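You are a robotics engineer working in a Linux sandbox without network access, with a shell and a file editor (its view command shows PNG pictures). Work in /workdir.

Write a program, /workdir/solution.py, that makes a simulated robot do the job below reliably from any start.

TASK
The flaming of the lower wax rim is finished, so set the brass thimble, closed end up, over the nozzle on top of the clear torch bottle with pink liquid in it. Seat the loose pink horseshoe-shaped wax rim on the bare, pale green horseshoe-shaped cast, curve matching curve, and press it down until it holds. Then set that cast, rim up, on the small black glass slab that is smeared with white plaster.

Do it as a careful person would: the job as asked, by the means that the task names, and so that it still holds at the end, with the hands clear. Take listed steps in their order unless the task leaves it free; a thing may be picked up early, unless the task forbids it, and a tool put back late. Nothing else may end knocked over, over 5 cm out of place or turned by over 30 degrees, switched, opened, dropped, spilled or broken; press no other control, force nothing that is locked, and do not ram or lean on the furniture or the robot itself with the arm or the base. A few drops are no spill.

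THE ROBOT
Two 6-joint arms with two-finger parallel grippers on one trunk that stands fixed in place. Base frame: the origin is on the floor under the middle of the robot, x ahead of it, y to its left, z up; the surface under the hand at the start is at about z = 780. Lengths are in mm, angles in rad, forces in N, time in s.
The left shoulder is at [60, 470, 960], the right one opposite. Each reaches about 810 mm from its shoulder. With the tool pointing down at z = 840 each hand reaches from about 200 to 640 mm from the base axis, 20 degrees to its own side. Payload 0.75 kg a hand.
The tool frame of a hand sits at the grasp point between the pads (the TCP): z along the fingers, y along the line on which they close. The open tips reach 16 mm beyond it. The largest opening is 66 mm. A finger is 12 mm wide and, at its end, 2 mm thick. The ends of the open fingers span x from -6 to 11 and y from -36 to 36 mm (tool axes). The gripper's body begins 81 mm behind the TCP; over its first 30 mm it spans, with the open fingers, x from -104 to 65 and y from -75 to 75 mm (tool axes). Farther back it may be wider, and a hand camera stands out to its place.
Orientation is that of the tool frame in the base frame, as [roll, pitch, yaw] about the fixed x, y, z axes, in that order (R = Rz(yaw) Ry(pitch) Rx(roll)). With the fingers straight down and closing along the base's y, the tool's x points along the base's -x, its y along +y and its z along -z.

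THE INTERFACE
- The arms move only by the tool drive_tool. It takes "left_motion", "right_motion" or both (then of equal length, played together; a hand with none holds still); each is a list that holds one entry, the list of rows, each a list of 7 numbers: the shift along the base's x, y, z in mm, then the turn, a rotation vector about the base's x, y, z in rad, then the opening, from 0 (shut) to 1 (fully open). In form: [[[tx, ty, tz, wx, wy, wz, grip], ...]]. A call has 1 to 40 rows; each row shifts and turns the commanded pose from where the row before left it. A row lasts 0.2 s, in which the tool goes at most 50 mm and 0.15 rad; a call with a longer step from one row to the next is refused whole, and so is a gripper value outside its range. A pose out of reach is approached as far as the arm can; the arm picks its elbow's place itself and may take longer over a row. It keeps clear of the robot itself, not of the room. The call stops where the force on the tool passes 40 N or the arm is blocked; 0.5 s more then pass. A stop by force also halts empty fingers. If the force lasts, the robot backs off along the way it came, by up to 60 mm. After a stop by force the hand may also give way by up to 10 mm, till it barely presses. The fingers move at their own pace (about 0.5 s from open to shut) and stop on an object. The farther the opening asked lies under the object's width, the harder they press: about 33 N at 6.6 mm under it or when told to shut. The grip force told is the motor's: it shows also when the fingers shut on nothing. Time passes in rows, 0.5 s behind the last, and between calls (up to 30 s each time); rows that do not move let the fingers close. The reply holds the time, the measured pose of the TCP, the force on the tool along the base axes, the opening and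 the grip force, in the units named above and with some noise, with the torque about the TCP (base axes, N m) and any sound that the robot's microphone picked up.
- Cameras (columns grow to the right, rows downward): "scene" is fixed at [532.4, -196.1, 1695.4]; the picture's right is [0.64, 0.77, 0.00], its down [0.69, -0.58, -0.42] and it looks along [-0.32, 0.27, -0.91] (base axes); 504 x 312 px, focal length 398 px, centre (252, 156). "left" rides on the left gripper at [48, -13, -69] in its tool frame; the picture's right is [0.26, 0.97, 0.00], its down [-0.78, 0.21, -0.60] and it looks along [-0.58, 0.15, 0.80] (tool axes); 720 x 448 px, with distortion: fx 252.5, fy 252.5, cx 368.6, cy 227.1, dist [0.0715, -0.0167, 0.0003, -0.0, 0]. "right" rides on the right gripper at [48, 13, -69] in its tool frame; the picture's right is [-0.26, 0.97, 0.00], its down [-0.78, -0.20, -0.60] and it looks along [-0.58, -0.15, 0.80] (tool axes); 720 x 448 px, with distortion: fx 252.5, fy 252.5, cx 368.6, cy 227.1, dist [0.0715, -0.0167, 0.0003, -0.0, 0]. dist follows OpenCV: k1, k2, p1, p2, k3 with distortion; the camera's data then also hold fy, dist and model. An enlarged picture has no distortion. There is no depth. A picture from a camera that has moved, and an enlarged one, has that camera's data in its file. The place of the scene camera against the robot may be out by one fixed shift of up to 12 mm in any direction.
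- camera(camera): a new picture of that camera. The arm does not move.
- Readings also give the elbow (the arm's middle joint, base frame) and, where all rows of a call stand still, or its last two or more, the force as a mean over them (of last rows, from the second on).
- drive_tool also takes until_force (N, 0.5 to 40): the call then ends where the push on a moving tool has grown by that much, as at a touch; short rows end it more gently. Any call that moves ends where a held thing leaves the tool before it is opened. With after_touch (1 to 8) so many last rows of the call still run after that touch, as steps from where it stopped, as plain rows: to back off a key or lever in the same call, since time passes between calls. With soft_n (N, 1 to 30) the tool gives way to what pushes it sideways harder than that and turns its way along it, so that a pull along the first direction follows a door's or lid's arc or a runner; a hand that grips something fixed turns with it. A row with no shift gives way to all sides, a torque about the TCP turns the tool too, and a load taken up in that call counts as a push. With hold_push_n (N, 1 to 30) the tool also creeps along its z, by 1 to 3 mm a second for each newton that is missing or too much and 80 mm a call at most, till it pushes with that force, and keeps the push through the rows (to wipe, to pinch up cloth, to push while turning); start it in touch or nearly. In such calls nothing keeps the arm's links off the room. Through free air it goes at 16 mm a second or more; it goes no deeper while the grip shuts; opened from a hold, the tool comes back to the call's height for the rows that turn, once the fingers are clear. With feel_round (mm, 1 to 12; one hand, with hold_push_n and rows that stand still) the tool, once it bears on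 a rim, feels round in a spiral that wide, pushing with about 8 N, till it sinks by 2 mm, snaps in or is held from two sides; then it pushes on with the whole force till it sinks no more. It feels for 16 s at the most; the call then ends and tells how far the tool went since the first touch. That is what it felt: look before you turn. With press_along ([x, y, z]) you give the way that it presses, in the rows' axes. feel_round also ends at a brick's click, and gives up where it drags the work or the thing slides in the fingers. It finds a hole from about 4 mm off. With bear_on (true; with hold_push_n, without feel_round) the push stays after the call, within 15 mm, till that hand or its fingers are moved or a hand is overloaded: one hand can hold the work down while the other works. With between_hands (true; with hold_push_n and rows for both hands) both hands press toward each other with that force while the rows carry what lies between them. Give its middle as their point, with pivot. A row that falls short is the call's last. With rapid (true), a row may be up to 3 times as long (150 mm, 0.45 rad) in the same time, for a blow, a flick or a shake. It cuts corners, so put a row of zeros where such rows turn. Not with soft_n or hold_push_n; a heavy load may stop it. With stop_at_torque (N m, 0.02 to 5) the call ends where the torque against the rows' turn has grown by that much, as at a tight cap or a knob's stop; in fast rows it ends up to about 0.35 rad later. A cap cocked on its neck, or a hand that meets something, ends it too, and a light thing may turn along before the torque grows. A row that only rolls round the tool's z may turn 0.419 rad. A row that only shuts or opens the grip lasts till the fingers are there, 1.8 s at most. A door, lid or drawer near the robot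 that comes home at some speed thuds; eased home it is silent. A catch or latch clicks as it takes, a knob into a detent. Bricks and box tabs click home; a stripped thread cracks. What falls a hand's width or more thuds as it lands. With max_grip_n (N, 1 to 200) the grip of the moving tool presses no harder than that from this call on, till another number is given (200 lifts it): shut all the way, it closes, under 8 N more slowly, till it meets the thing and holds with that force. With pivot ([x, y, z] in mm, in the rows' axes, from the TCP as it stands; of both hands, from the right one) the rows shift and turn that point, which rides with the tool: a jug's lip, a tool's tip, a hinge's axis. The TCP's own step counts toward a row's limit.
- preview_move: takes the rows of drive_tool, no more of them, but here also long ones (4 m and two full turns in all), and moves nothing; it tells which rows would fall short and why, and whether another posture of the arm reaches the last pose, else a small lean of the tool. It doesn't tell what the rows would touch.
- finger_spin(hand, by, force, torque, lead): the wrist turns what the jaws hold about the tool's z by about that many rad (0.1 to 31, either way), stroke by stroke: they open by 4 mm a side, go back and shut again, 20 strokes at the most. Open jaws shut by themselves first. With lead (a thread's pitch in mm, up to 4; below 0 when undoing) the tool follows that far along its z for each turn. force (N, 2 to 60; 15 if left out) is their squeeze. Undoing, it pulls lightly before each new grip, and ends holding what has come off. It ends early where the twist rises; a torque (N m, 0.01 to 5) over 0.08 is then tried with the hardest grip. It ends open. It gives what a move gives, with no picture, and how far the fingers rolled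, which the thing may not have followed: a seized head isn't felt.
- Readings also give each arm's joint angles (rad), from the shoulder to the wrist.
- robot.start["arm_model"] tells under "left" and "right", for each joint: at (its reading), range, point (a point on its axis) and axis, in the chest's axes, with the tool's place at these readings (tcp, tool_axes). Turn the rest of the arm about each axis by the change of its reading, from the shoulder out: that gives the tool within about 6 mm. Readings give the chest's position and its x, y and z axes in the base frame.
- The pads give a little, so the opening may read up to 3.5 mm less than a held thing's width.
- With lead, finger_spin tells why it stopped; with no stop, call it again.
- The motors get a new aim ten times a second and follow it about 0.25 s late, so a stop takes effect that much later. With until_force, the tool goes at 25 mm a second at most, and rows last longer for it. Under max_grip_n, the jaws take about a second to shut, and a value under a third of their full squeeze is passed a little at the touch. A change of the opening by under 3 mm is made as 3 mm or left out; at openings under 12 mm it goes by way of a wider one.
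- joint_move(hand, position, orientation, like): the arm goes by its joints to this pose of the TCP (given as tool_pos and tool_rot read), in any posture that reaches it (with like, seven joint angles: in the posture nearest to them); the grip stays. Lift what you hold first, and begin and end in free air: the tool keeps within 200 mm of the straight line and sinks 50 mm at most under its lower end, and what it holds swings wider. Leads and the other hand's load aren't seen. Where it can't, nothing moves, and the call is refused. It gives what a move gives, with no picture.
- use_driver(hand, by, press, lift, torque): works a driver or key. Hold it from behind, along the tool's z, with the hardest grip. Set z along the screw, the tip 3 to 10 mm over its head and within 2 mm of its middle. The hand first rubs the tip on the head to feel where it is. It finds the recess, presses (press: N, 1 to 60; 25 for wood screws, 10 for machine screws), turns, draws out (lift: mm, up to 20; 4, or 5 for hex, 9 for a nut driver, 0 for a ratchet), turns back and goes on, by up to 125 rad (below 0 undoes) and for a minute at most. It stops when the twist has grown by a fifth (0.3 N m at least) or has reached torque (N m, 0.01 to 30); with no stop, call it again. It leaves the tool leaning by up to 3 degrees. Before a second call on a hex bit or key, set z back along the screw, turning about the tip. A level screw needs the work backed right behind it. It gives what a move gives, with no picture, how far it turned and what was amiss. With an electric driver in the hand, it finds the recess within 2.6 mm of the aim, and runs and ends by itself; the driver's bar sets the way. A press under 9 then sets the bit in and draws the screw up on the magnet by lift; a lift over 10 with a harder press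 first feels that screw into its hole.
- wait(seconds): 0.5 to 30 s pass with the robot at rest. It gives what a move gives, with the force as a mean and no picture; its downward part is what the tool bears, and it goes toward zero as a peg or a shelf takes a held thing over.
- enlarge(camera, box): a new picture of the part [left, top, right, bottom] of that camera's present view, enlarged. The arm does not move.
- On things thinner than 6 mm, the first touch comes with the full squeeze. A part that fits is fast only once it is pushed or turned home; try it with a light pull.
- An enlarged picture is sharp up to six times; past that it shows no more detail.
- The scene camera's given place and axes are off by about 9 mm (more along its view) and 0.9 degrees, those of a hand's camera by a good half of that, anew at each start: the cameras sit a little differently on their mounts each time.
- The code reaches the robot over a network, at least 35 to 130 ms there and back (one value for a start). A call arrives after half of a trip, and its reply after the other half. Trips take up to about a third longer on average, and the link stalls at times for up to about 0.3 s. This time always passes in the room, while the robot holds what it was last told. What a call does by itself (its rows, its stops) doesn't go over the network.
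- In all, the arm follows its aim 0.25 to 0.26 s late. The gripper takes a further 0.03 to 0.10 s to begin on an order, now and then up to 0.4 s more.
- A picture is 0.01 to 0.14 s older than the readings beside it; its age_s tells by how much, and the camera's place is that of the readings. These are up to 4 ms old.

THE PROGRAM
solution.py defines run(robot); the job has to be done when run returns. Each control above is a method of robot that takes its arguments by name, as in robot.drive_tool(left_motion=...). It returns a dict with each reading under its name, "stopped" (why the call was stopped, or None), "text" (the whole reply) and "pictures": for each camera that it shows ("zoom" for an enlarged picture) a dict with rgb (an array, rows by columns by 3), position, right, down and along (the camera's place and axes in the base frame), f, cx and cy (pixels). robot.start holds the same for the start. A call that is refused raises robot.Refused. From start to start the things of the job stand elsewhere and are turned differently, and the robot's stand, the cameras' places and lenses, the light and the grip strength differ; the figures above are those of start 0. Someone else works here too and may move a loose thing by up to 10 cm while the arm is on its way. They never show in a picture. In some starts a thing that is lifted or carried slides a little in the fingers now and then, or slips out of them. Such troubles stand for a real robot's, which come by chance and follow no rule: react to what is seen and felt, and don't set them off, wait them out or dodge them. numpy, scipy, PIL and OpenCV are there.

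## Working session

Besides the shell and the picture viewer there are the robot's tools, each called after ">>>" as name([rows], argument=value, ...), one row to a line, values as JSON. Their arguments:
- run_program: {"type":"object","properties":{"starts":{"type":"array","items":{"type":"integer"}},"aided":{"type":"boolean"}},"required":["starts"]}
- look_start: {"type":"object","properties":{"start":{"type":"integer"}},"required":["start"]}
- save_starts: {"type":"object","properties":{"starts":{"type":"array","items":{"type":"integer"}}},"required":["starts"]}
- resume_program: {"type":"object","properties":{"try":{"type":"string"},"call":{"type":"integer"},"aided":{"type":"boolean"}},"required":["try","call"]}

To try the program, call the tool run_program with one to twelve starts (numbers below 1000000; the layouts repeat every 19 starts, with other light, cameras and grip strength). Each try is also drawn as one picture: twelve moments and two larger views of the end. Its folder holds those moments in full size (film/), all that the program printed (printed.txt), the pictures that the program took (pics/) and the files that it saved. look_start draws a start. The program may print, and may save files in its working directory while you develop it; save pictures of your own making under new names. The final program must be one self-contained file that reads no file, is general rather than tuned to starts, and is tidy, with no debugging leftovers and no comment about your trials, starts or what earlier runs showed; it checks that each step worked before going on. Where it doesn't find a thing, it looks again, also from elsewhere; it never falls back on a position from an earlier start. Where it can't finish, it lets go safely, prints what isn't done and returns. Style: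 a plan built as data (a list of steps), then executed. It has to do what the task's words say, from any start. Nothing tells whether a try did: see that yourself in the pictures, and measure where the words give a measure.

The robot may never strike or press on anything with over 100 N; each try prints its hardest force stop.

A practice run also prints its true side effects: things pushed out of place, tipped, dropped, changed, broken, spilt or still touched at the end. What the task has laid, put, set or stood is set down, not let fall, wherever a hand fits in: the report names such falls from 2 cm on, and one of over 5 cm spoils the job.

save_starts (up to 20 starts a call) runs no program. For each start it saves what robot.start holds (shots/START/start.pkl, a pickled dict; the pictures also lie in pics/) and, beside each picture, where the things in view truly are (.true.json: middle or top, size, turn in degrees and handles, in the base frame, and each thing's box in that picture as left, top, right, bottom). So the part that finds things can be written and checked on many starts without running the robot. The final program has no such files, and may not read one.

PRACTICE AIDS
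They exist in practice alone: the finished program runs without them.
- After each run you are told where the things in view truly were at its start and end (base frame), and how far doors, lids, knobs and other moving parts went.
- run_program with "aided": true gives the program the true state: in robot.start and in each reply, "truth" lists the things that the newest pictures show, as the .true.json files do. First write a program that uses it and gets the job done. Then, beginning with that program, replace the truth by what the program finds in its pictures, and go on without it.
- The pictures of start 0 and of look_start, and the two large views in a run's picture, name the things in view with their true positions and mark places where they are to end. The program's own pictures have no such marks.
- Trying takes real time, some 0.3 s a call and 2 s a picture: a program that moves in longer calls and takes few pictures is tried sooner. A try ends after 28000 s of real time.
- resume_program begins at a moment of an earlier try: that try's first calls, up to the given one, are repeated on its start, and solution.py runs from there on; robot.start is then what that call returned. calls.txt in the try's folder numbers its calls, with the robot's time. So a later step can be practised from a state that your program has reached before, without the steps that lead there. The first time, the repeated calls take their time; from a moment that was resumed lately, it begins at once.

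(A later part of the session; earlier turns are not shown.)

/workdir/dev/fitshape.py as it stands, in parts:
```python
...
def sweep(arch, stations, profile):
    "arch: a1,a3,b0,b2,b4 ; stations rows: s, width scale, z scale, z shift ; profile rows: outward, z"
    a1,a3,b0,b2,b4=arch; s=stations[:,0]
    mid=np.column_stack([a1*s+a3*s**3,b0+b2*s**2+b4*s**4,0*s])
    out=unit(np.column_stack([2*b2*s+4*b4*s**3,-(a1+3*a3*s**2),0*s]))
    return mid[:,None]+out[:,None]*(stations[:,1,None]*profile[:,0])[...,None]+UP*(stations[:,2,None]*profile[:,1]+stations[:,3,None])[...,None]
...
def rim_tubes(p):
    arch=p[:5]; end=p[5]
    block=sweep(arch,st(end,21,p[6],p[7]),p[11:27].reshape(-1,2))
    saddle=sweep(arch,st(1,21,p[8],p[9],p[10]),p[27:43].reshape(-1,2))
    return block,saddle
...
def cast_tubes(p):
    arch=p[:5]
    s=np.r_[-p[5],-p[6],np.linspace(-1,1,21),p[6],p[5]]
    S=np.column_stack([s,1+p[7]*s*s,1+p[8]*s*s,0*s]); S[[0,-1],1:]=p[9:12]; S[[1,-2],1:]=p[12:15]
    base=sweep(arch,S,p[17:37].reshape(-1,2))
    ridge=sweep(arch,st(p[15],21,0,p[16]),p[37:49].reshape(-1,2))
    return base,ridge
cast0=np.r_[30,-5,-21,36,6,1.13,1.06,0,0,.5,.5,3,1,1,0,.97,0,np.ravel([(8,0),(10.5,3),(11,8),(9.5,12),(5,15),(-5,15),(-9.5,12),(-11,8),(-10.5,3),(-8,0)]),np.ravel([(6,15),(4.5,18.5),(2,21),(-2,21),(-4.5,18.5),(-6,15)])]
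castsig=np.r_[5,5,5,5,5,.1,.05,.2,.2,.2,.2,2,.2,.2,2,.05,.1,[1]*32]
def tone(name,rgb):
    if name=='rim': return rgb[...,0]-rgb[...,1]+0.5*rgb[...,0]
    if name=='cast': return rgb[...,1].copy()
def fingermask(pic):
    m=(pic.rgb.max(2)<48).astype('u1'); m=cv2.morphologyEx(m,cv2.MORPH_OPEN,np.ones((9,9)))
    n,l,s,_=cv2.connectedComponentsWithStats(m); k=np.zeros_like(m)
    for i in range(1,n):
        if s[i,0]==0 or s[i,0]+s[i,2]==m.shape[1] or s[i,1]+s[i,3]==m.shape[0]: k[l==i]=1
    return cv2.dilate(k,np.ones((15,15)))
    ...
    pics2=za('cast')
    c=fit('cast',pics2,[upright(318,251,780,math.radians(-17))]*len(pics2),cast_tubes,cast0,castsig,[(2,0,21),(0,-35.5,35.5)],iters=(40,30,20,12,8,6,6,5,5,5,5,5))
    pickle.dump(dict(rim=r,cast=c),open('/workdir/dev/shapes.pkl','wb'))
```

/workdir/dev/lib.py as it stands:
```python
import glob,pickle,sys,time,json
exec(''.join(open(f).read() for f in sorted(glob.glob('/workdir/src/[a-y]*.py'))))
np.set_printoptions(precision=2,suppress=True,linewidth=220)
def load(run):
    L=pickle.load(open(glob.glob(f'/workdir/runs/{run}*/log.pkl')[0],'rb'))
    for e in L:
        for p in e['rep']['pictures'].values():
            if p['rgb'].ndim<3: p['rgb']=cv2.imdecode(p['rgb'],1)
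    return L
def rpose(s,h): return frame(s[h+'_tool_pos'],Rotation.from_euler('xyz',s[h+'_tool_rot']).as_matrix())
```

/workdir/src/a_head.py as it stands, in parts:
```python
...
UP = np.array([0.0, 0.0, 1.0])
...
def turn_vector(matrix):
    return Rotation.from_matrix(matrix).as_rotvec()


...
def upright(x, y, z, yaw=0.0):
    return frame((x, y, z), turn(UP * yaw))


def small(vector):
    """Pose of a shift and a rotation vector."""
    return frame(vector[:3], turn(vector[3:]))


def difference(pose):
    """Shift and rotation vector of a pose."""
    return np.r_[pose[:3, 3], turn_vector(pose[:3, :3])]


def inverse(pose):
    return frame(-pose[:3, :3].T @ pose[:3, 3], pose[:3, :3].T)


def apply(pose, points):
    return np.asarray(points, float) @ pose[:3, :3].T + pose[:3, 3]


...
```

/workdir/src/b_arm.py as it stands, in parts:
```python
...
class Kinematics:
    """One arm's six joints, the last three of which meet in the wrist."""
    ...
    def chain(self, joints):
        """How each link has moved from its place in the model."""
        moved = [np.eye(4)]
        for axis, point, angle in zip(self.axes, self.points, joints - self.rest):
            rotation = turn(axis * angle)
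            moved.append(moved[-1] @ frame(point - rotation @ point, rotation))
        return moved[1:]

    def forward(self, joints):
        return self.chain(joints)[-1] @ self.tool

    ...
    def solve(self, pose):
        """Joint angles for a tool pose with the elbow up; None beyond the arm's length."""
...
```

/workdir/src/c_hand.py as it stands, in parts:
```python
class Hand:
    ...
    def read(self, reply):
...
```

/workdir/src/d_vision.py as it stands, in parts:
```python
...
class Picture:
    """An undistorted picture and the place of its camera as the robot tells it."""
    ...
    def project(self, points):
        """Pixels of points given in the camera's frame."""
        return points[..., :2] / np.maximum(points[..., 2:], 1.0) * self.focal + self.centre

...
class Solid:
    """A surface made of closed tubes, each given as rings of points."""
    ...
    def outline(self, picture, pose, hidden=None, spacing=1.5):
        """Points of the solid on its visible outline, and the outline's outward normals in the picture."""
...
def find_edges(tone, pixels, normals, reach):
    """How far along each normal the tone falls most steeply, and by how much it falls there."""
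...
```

View /workdir/dev/m.png

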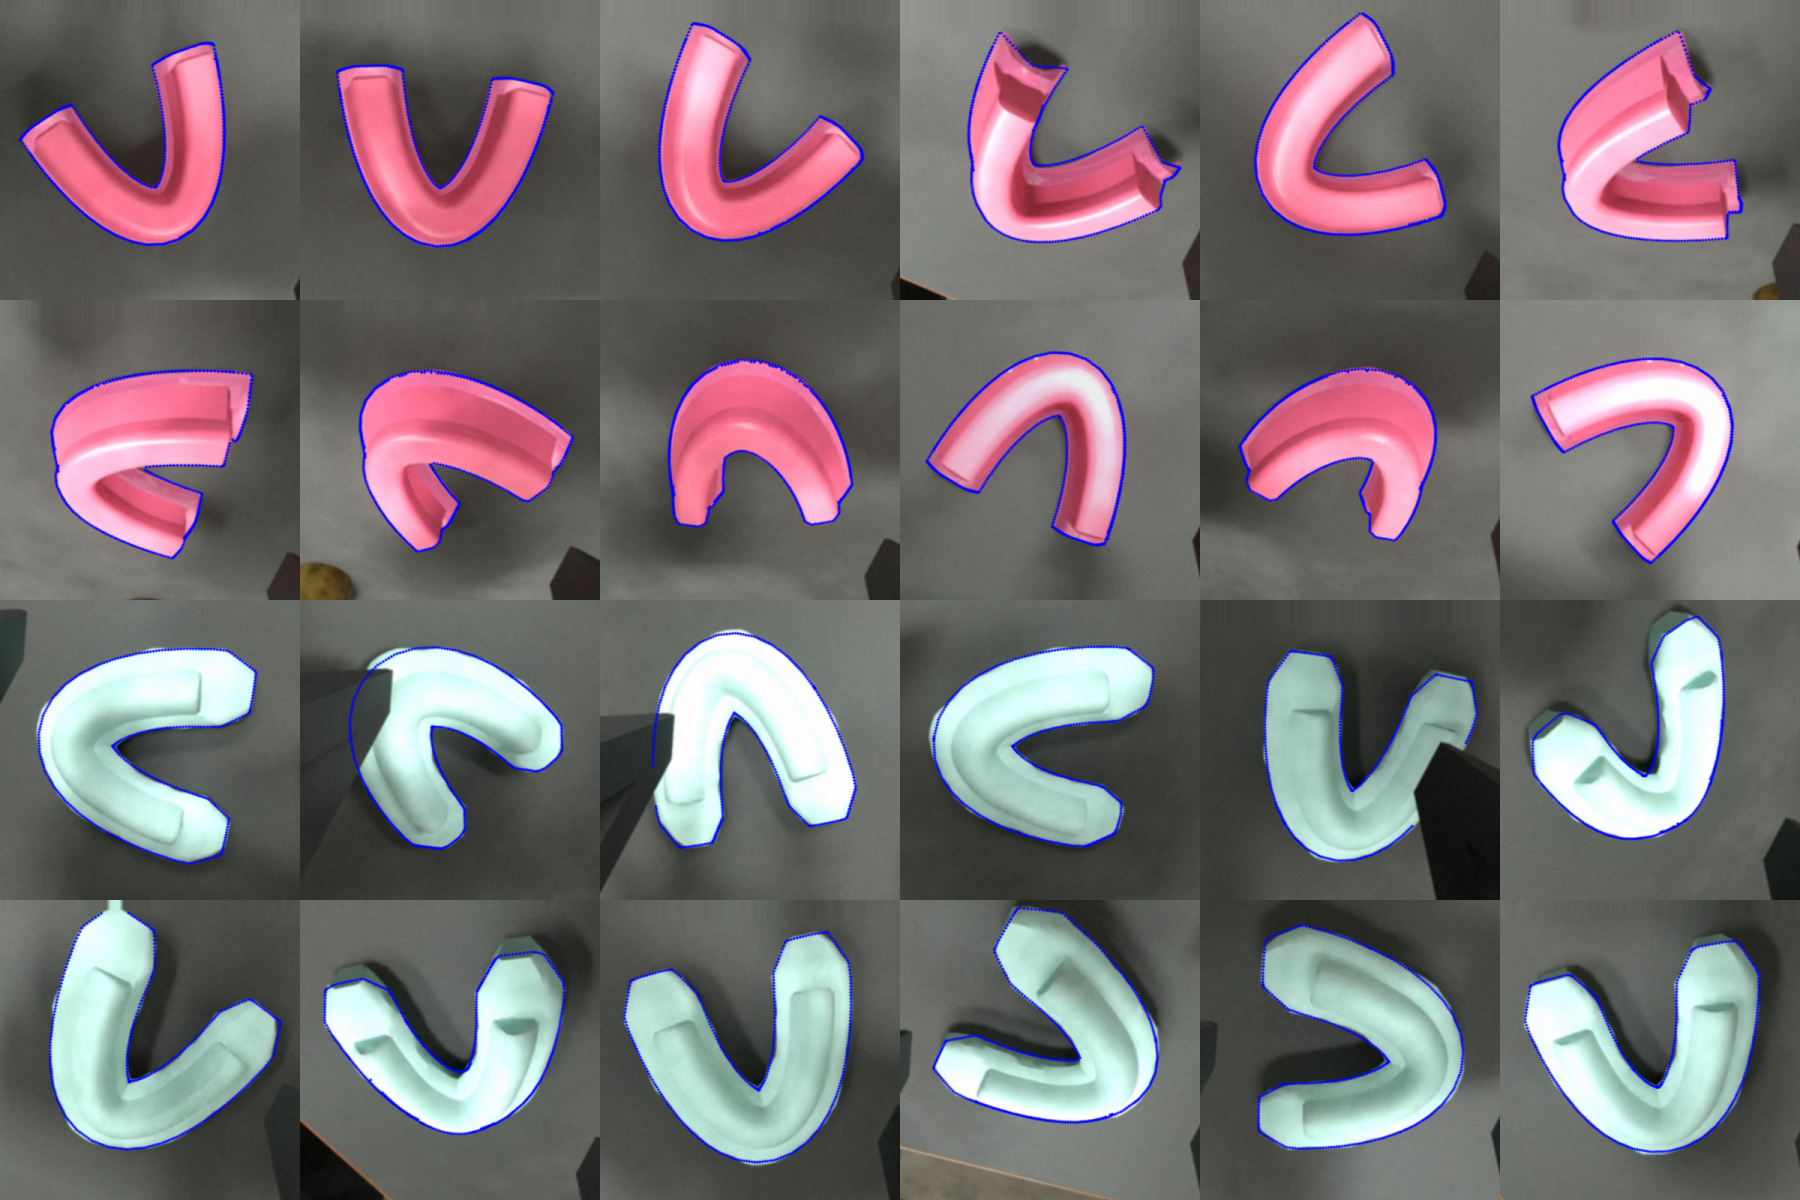

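```bash
cd /workdir; python3 - <<'E'
s=open('dev/fitshape.py').read()
s=s.replace("""    base=sweep(arch,S,p[17:37].reshape(-1,2))
""","""    prof=p[17:37].reshape(-1,2)
    base=sweep(arch,S,prof)
    b=p[49:].reshape(-1,2); mid=sweep(arch,S,prof*[0,1]); k=np.where(prof[:,0]>0,b[:,:1],b[:,1:])
    base=mid+(base-mid)*(1+k/12)[...,None]
""")
s=s.replace("""(-4.5,18.5),(-6,15)])]""","""(-4.5,18.5),(-6,15)]),np.zeros(50)]""").replace(""".05,.1,[1]*32]""",""".05,.1,[1]*32,[.7]*50]""")
s=s.replace("""if name=='cast': return rgb[...,1].copy()""","""if name=='cast': return 100*np.log(rgb[...,1]+10)+300*(np.log(rgb[...,1]+10)-np.log(rgb[...,0]+10))""")
s=s.replace("""pickle.dump(dict(rim=r,cast=c)""","""pickle.dump(dict(rim=r,cast=c,rimpics=[p.pose for p in pics],castpics=[p.pose for p in pics2])""")
s=s.replace("[(2,0,21),(0,-35.5,35.5)]","[(2,0,21),(0,-35.8,35.8)]")
open('dev/fitshape.py','w').write(s)
E
python3 dev/fitshape.py | tail -3
cat > dev/errfit.py <<'E'
from lib import *
from scipy.optimize import least_squares
from fitshape import *
A=pickle.load(open('/workdir/runs/005_start10/log.pkl','rb')); B=load('006')
sh=pickle.load(open('/workdir/dev/shapes.pkl','rb'))
s0=B[0]['rep']; K=Kinematics(s0['arm_model']['left'],np.array([0,0,960.]))
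def statesA(t):
    out=[];prev=None;cur=None
    for e in A:
        if e['kind']=='move' and e['h']=='left': prev,cur=cur,e
        if e['kind']=='pic' and e['tag']==t and e['box'] is not None: out.append((rpose(cur['rep'],'left'),rpose(prev['rep'],'left'),e['rep']['pictures']['zoom']))
    return out
def statesB(t):
    out=[];prev=None;cur=None
    for e in B:
        if e['f']=='drive_tool' and 'left_motion' in e['k']: prev,cur=cur,e
        if e['f']=='enlarge' and e['tag']==t: out.append((rpose(cur['rep'],'left'),rpose(prev['rep'],'left'),e['rep']['pictures']['zoom']))
    return out
obs=[]
for name,St,S in (('rim',statesA('rim')+statesB('rim'),Solid(*rim_tubes(sh['rim'][0]))),('cast',statesA('cast'),Solid(*cast_tubes(sh['cast'][0])))):
    for (T,Tp,z),M in zip(St,sh[name][1]):
        c=Picture(z); X,n=S.outline(c,M,fingermask(c),1.0); P=apply(M,X)
        G=np.column_stack([n,-(n*P[:,:2]).sum(1)/P[:,2]])@M[:3,:3]; Jm=np.column_stack([G,np.cross(X,G)])
        Lc=np.linalg.cholesky(Jm.T@Jm/.3**2/12).T
        q=K.solve(T); obs.append(dict(name=name,q=q,sense=np.sign(q-K.solve(Tp)),T=T,mount=inverse(T)@c.pose,M=M,L=Lc))
print(np.std([difference(inverse(obs[0]['mount'])@o['mount']) for o in obs],0), obs[0]['mount'])
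print('meas sd',np.sqrt(np.diag(np.linalg.inv(obs[3]['L'].T@obs[3]['L'])))*[1,1,1,57,57,57])
def grav(q):
    ch=K.chain(q); ax=np.array([l[:3,:3]@a for l,a in zip(ch,K.axes)]); pt=np.array([apply(l,a) for l,a in zip(ch,K.points)]); T=K.forward(q)
    ms=[(1,.9,(pt[1]+pt[2])/2),(2,.8,(pt[2]+pt[4])/2),(5,.8,apply(T,[-10,0,-110]))]
    return np.array([sum(m*9.81*np.cross(c-pt[j],-UP)@ax[j]/1000 for l,m,c in ms if l>=j) for j in range(6)])
for o in obs: o['g']=grav(o['q'])
true={'rim':upright(344,20,780,-math.pi/2),'cast':upright(318,251,780,math.radians(-17))}
def model(use):
    def res(x,show=False):
        b,mt,cp,bl,bg,ob,sc,gain,base=x[:6],x[6:12],x[12:18],x[18:24],x[24:30],x[30:42].reshape(2,6),x[42:44],x[44:50],x[50:56]
        r=[];E=[]
        for o in obs:
            k=int(o['name']=='cast')
            dq=b+cp*o['g']+bl*o['sense']+bg*np.tanh(o['g']/.1)+gain*(o['q']-[.8,.3,1.9,0,1,0])
            Tt=small(base)@K.forward(o['q']+dq)@inverse(K.forward(o['q']))@o['T']
            cam=Tt@o['mount']@small(mt); M=o['M'].copy(); M[:3,3]*=1+sc[k]
            d=difference(inverse(M)@inverse(cam)@true[o['name']]@small(ob[k]))
            C=np.linalg.inv(o['L'].T@o['L'])+np.diag([.4]*3+[.002]*3)**2
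            r.append(np.linalg.solve(np.linalg.cholesky(C),d)); E.append(np.r_[d,Tt[:3,3]-o['T'][:3,3],turn_vector(Tt[:3,:3]@o['T'][:3,:3].T)])
        e=1e-6
        sig=np.r_[[.04]*6,[4]*3,[.01]*3,[.02 if 'c' in use else e]*6,[.02 if 'b' in use else e]*6,[.02 if 'g' in use else e]*6,[1,1,.5,.01,.01,.03,3,3,.5,.01,.01,.1],[.02]*2,[.02 if 'k' in use else e]*6,[5 if 'B' in use else e]*3,[.01 if 'B' in use else e]*3]
        if show: return np.array(E),np.array(r)
        return np.r_[np.ravel(r),x/sig]
    x=least_squares(res,np.zeros(56),x_scale='jac',max_nfev=15).x; E,r=res(x,True)
    print(use,'chi',np.sqrt(np.mean(r**2)).round(2),'rms',np.sqrt((E[:,:6]**2).mean(0))*[1,1,1,57,57,57],'tcp err',E[:,6:].mean(0)*[1,1,1,57,57,57],E[:,6:].std(0)*[1,1,1,57,57,57])
    print('   b',x[:6]*1000,'mount',x[6:12]*[1,1,1,57,57,57],'scale%',x[42:44]*100)
    print('   c',x[12:18]*1000,'bl',x[18:24]*1000,'bg',x[24:30]*1000,'gain',x[44:50]*1000,'\n   obj',x[30:42]*([1,1,1,57,57,57]*2))
for u in ['','c','b','cb','cbg','cbgkB']: model(u)
E
python3 dev/errfit.py
```

```text
cast [0.27 0.24 0.27 0.22 0.17 0.27 0.21 0.28 0.24 0.24 0.26 0.24 0.22 0.29 0.25 0.31 0.24 0.31 0.27]
[27.88, -4.74, -16.72, 34.9, 7.51, 1.11, 1.04, -0.01, 0.0, 0.51, 0.72, 0.13, 0.92, 0.99, -0.02, 0.95, 0.0, 8.13, 0.01, 10.95, 4.39, 12.73, 8.55, 11.18, 11.62, 4.96, 15.19, -5.02, 15.03, -10.69, 11.84, -12.3, 8.66, -10.59, 3.69, -8.16, 0.14, 6.04, 14.99, 6.34, 16.79, 1.87, 20.5, -1.91, 20.94, -4.86, 18.68, -5.92, 14.98, -0.12, -0.44, 0.45, -0.63, 0.3, -0.74, 0.31, -0.04, 0.83, -0.42, -0.27, -0.1, -0.27, 0.23, -0.86, 0.78, -0.54, 1.21, -0.92, 0.64, -0.43, 0.06, 0.78, 0.11, 0.68, 0.06, -0.11, -0.04, -0.37, 0.06, -0.27, 0.19, 0.55, 0.57, 1.09, 0.23, 0.56, 0.14, 0.18, -1.01, 0.02, -0.95, 0.52, -0.81, 0.1, 0.11, -0.11, 0.16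, -0.83, 1.2]
[-35.9  -30.19  -0.03] [35.69 37.88 21.  ]
[0.2  0.17 0.16 0.   0.   0.  ] [[  0.26  -0.77  -0.58  47.05]
 [  0.97   0.21   0.15 -11.95]
 [ -0.    -0.6    0.8  -68.62]
 [  0.     0.     0.     1.  ]]
meas sd [0.17 0.19 0.45 0.69 0.49 0.35]
 chi 0.49 rms [0.23 0.2  0.31 0.4  0.43 0.19] tcp err [-0.09 -2.87 -0.43 -0.64 -0.1  -1.11] [1.18 0.75 0.74 0.4  0.54 0.24]
   b [  1.46   0.95  -0.48   9.07 -12.52 -24.53] mount [-1.87  2.69 -2.86 -0.04  0.03  0.17] scale% [2.11 2.39]
   c [-0.  0.  0. -0. -0. -0.] bl [ 0.  0. -0.  0.  0. -0.] bg [-0.  0. -0. -0. -0. -0.] gain [ 0.  0. -0.  0.  0. -0.] 
   obj [ 1.41  1.22 -0.08  0.27  0.02 -0.25  1.78 -5.12 -0.1  -0.32  0.13  2.53]
c chi 0.48 rms [0.25 0.21 0.27 0.41 0.43 0.18] tcp err [-0.29 -2.61 -0.76 -0.6  -0.06 -1.11] [1.14 0.69 0.69 0.4  0.53 0.25]
   b [  1.44   0.57  -3.73   9.13 -12.98 -24.62] mount [-1.86  2.86 -2.96 -0.04  0.03  0.18] scale% [1.92 2.25]
   c [-0.    0.06  1.55 -1.64 -3.3  -2.28] bl [ 0.  0. -0.  0.  0. -0.] bg [-0.  0. -0. -0. -0. -0.] gain [ 0. -0. -0.  0.  0. -0.] 
   obj [ 0.89  0.9  -0.17  0.24  0.07 -0.25  1.49 -4.99  0.16 -0.3   0.15  2.52]
b chi 0.48 rms [0.22 0.2  0.3  0.41 0.43 0.18] tcp err [-0.16 -2.79 -0.58 -0.6  -0.08 -1.12] [1.17 0.72 0.71 0.41 0.53 0.25]
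   b [  1.5    1.34  -0.47   8.98 -12.14 -24.66] mount [-1.85  2.83 -3.   -0.03  0.03  0.17] scale% [2.12 2.37]
   c [-0.  0.  0. -0. -0. -0.] bl [ 0.18  0.07  0.04  0.38  0.34 -0.11] bg [ 0.  0. -0. -0. -0. -0.] gain [ 0.  0. -0.  0.  0. -0.] 
   obj [ 1.24  1.12 -0.11  0.26  0.07 -0.26  1.64 -5.04 -0.01 -0.29  0.17  2.52]
cb chi 0.48 rms [0.24 0.21 0.27 0.42 0.42 0.18] tcp err [-0.37 -2.52 -0.79 -0.57 -0.05 -1.12] [1.14 0.68 0.68 0.4  0.53 0.26]
   b [  1.44   0.27  -3.33   9.1  -12.65 -24.76] mount [-1.84  2.92 -3.02 -0.03  0.03  0.17] scale% [1.96 2.25]
   c [ 0.    0.1   1.48 -0.45 -2.92 -2.68] bl [ 0.2   0.07  0.13  0.46  0.34 -0.04] bg [ 0.  0. -0. -0. -0. -0.] gain [ 0. -0. -0.  0.  0. -0.] 
   obj [ 0.76  0.82 -0.21  0.23  0.11 -0.26  1.36 -4.92  0.23 -0.28  0.17  2.52]
cbg chi 0.47 rms [0.23 0.2  0.27 0.41 0.43 0.18] tcp err [-0.4  -2.47 -0.79 -0.58 -0.06 -1.14] [1.14 0.67 0.68 0.4  0.54 0.27]
   b [  1.44   0.18  -2.84   9.07 -12.9  -25.21] mount [-1.85  2.88 -2.86 -0.04  0.03  0.17] scale% [1.88 2.13]
   c [ 0.    0.07  1.68  3.42 -0.31 -0.38] bl [ 0.18  0.08  0.08  0.32  0.31 -0.1 ] bg [-0.    0.04 -0.71 -0.97 -0.61 -2.6 ] gain [ 0. -0. -0.  0.  0. -0.] 
   obj [ 0.73  0.8  -0.22  0.24  0.11 -0.28  1.3  -4.9   0.26 -0.3   0.16  2.5 ]
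cbgkB chi 0.45 rms [0.2  0.18 0.26 0.41 0.42 0.18] tcp err [-0.73 -1.05 -1.32 -0.72 -0.06 -1.33] [1.31 0.66 0.72 0.39 0.53 0.27]
   b [  4.38  -9.27   3.87   9.03 -12.31 -25.34] mount [-1.8   3.16 -3.13 -0.03  0.01  0.16] scale% [1.88 1.98]
   c [ 0.    1.58 -0.77  5.69  0.21 -0.52] bl [ 0.03  0.03  0.03  0.03  0.22 -0.04] bg [-0.   -2.32  0.97 -1.77 -0.67 -3.86] gain [ 0.94 -8.14 -1.79  0.92  0.11 -0.12] 
   obj [-0.39  0.02 -0.07  0.22 -0.03 -0.48  0.89 -3.69  0.08 -0.44  0.1   2.32]
```

```bash
cd /workdir; cat > dev/fitfinger.py <<'E'
from lib import *
def undist(p,z=2,box=(170,90,560,330)):
    K=np.array([[p['f'],0,p['cx']-.5],[0,p['fy'],p['cy']-.5],[0,0,1]]); cx=(p['cx']-box[0])*z; cy=(p['cy']-box[1])*z
    K2=np.array([[p['f']*z,0,cx-.5],[0,p['f']*z,cy-.5],[0,0,1]])
    m=cv2.initUndistortRectifyMap(K,p['dist'],None,K2,((box[2]-box[0])*z,(box[3]-box[1])*z),cv2.CV_32FC1)
    return {**p,'rgb':cv2.remap(p['rgb'],*m,cv2.INTER_CUBIC),'f':p['f']*z,'cx':cx,'cy':cy}
def tubes(p,w=66):
    out=[]
    for s in (1,-1):
        out.append(np.array([[(x0,s*(w/2+y0),z),(x1,s*(w/2+y0),z),(x1b,s*(w/2+y1),z),(x0b,s*(w/2+y1),z)] for (x0,x1,x0b,x1b,y0,y1),z in ((p[:6],p[12]),(p[6:12],-14))]))
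    return out
p0=np.array([-6,6,-6,6,0,2, -16,16,-16,16,0,14,16.]); sig=np.array([1,1,1,1,.3,.5,4,4,4,4,.5,3,.3])
if __name__=='__main__':
  pics=[];poses=[]
  for i in range(19):
    d=pickle.load(open(f'/workdir/shots/{i}/start.pkl','rb'))
    for h in ('left','right'):
        c=Picture(undist(d['pictures'][h])); pics.append(c); poses.append(inverse(c.pose)@rpose(d,h))
  prior=[T.copy() for T in poses]
  print('mount nominal spread',np.std([inverse(T)[:3,3] for T in poses[::2]],0),np.mean([inverse(T)[:3,3] for T in poses[::2]],0),np.mean([inverse(T)[:3,3] for T in poses[1::2]],0))
  tones=[-100*np.log(c.rgb.mean(2)+8) for c in pics]; p=p0.copy()
  verts=lambda p: np.vstack([np.vstack([t.reshape(-1,3),t[0].mean(0),t[-1].mean(0)]) for t in tubes(p)])
  for it,reach in enumerate([50,40,30,20,20,14,10,8,6,6,6,6]):
    S=Solid(*tubes(p)); V=verts(p); dV=np.array([(verts(p+1e-4*e)-V)/1e-4 for e in np.eye(len(p))])
    N=len(p)+6*len(pics); H=np.zeros((N,N)); g=np.zeros(N); stats=[]
    for k,(c,T) in enumerate(zip(pics,poses)):
        X,n=S.outline(c,T,None,1.0); e,sh=S.last; ok=X[:,2]>-12; X,n,e,sh=X[ok],n[ok],e[ok],sh[ok]
        P=apply(T,X); u=c.project(P); off,stren=find_edges(tones[k],u,n,reach); r=off*P[:,2]/c.focal
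        G=np.column_stack([n,-(n*P[:,:2]).sum(1)/P[:,2]])@T[:3,:3]
        J=np.column_stack([np.einsum('pnk,nk->np',dV[:,e[:,0]]*(1-sh)+dV[:,e[:,1]]*sh,G),G,np.cross(X,G)])
        w=(stren>10)/(1+(r/max(0.25,reach*0.04))**2)/0.3**2/4
        idx=np.r_[:len(p),len(p)+6*k+np.arange(6)]
        H[np.ix_(idx,idx)]+=J.T@(J*w[:,None]); g[idx]+=J.T@(w*r)
        d=difference(inverse(T)@prior[k]); W=1/np.r_[[3.]*3,[.006]*3]**2
        H[idx[-6:],idx[-6:]]+=W; g[idx[-6:]]+=W*d; stats.append(np.sqrt(np.mean(r[stren>10].clip(-1,1)**2)))
    i=np.arange(len(p)); H[i,i]+=1/sig**2; g[i]+=(p0-p)/sig**2
    d=np.linalg.solve(H,g); p+=d[:len(p)]; poses=[T@small(d[len(p)+6*k:len(p)+6*k+6]) for k,T in enumerate(poses)]
  print(p,np.array(stats))
  E=np.array([difference(prior[k]@inverse(T)) for k,T in enumerate(poses)])*[1,1,1,57,57,57]
  print('cam-frame mount err mean',E[::2].mean(0),E[1::2].mean(0),'sd',E.std(0),'start10 left',E[20])
  S=Solid(*tubes(p)); out=[]
  for k,(c,T) in list(enumerate(zip(pics,poses)))[:12]:
    im=(255*(c.rgb[...,::-1].clip(0)/255)**.6).astype('u1').copy(); X,n=S.outline(c,T,None,1.5)
    for a in c.project(apply(T,X)): cv2.circle(im,tuple((a*8).astype(int)),10,(0,0,255),-1,cv2.LINE_AA,3)
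    out.append(cv2.resize(im,None,fx=.6,fy=.6,interpolation=cv2.INTER_AREA))
  cv2.imwrite('/workdir/dev/m.png',np.vstack([np.hstack(out[r:r+3]) for r in range(0,9,3)]))
E
python3 dev/fitfinger.py
```

```text
mount nominal spread [0.15 0.15 0.13] [ 46.82 -11.84 -68.64] [ 47.55  11.57 -67.69]
[ -3.37   6.46  -6.     6.15  -0.69   1.6  -13.27  15.23 -16.    12.38   1.91  14.05  15.89] [0.32 0.11 0.09 0.1  0.37 0.05 0.17 0.1  0.17 0.09 0.13 0.1  0.08 0.05 0.09 0.37 0.09 0.12 0.17 0.12 0.08 0.12 0.11 0.09 0.09 0.08 0.06 0.1  0.11 0.07 0.1  0.11 0.04 0.07 0.15 0.16 0.44 0.08]
cam-frame mount err mean [-1.25  0.95  1.05  0.01  0.   -0.15] [ 0.68 -0.26 -0.18  0.02  0.    0.13] sd [2.34 3.45 6.08 0.12 0.07 0.26] start10 left [-2.16  4.16 -0.22  0.05  0.09 -0.21]
```

View /workdir/dev/m.png

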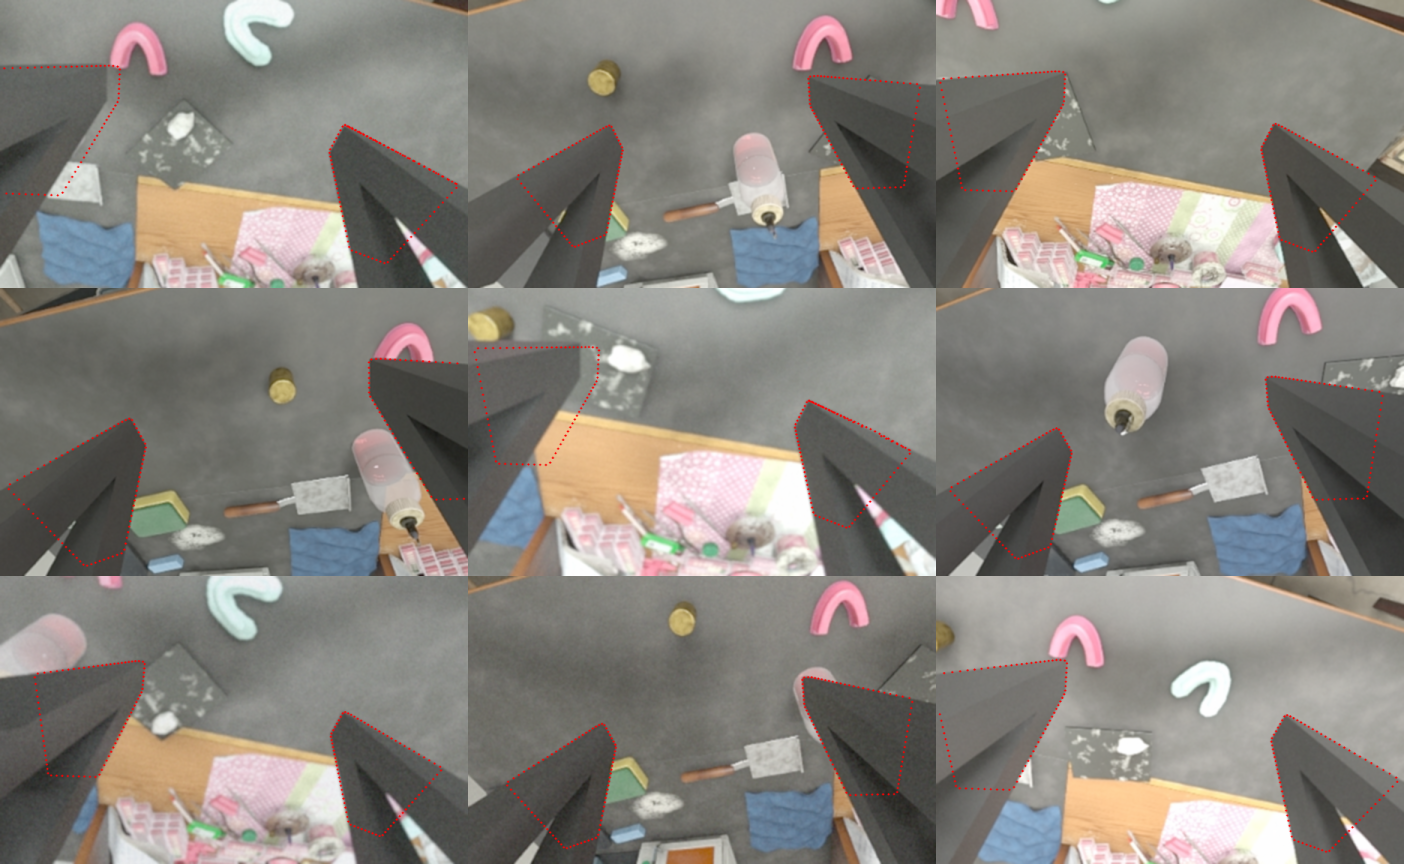

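```bash
cd /workdir; cat > dev/plate.py <<'E'
from lib import *
out=[]
for i in (15,3,13,18):
    c=Picture(pickle.load(open(f'shots/{i}/start.pkl','rb'))['pictures']['scene'])
    im=cv2.resize((255*(cv2.imread(f'shots/{i}/pics/000_scene.png')/255)**.7).astype('u1'),None,fx=1.5,fy=1.5,interpolation=cv2.INTER_CUBIC)
    for z,col in ((860,(0,255,255)),(780,(255,0,255))):
        P=np.array([[-240,-590,z],[170,-590,z],[170,590,z],[-240,590,z]]) if z>800 else np.array([[220,-450,z],[600,-450,z],[600,450,z],[220,450,z]])
        cv2.polylines(im,[(c.project(apply(inverse(c.pose),P))*1.5).astype(np.int32)],True,col,1)
    out.append(im)
cv2.imwrite('dev/m.png',np.vstack([np.hstack(out[:2]),np.hstack(out[2:])]))
E
python3 dev/plate.py
```

```text
(no output)
```

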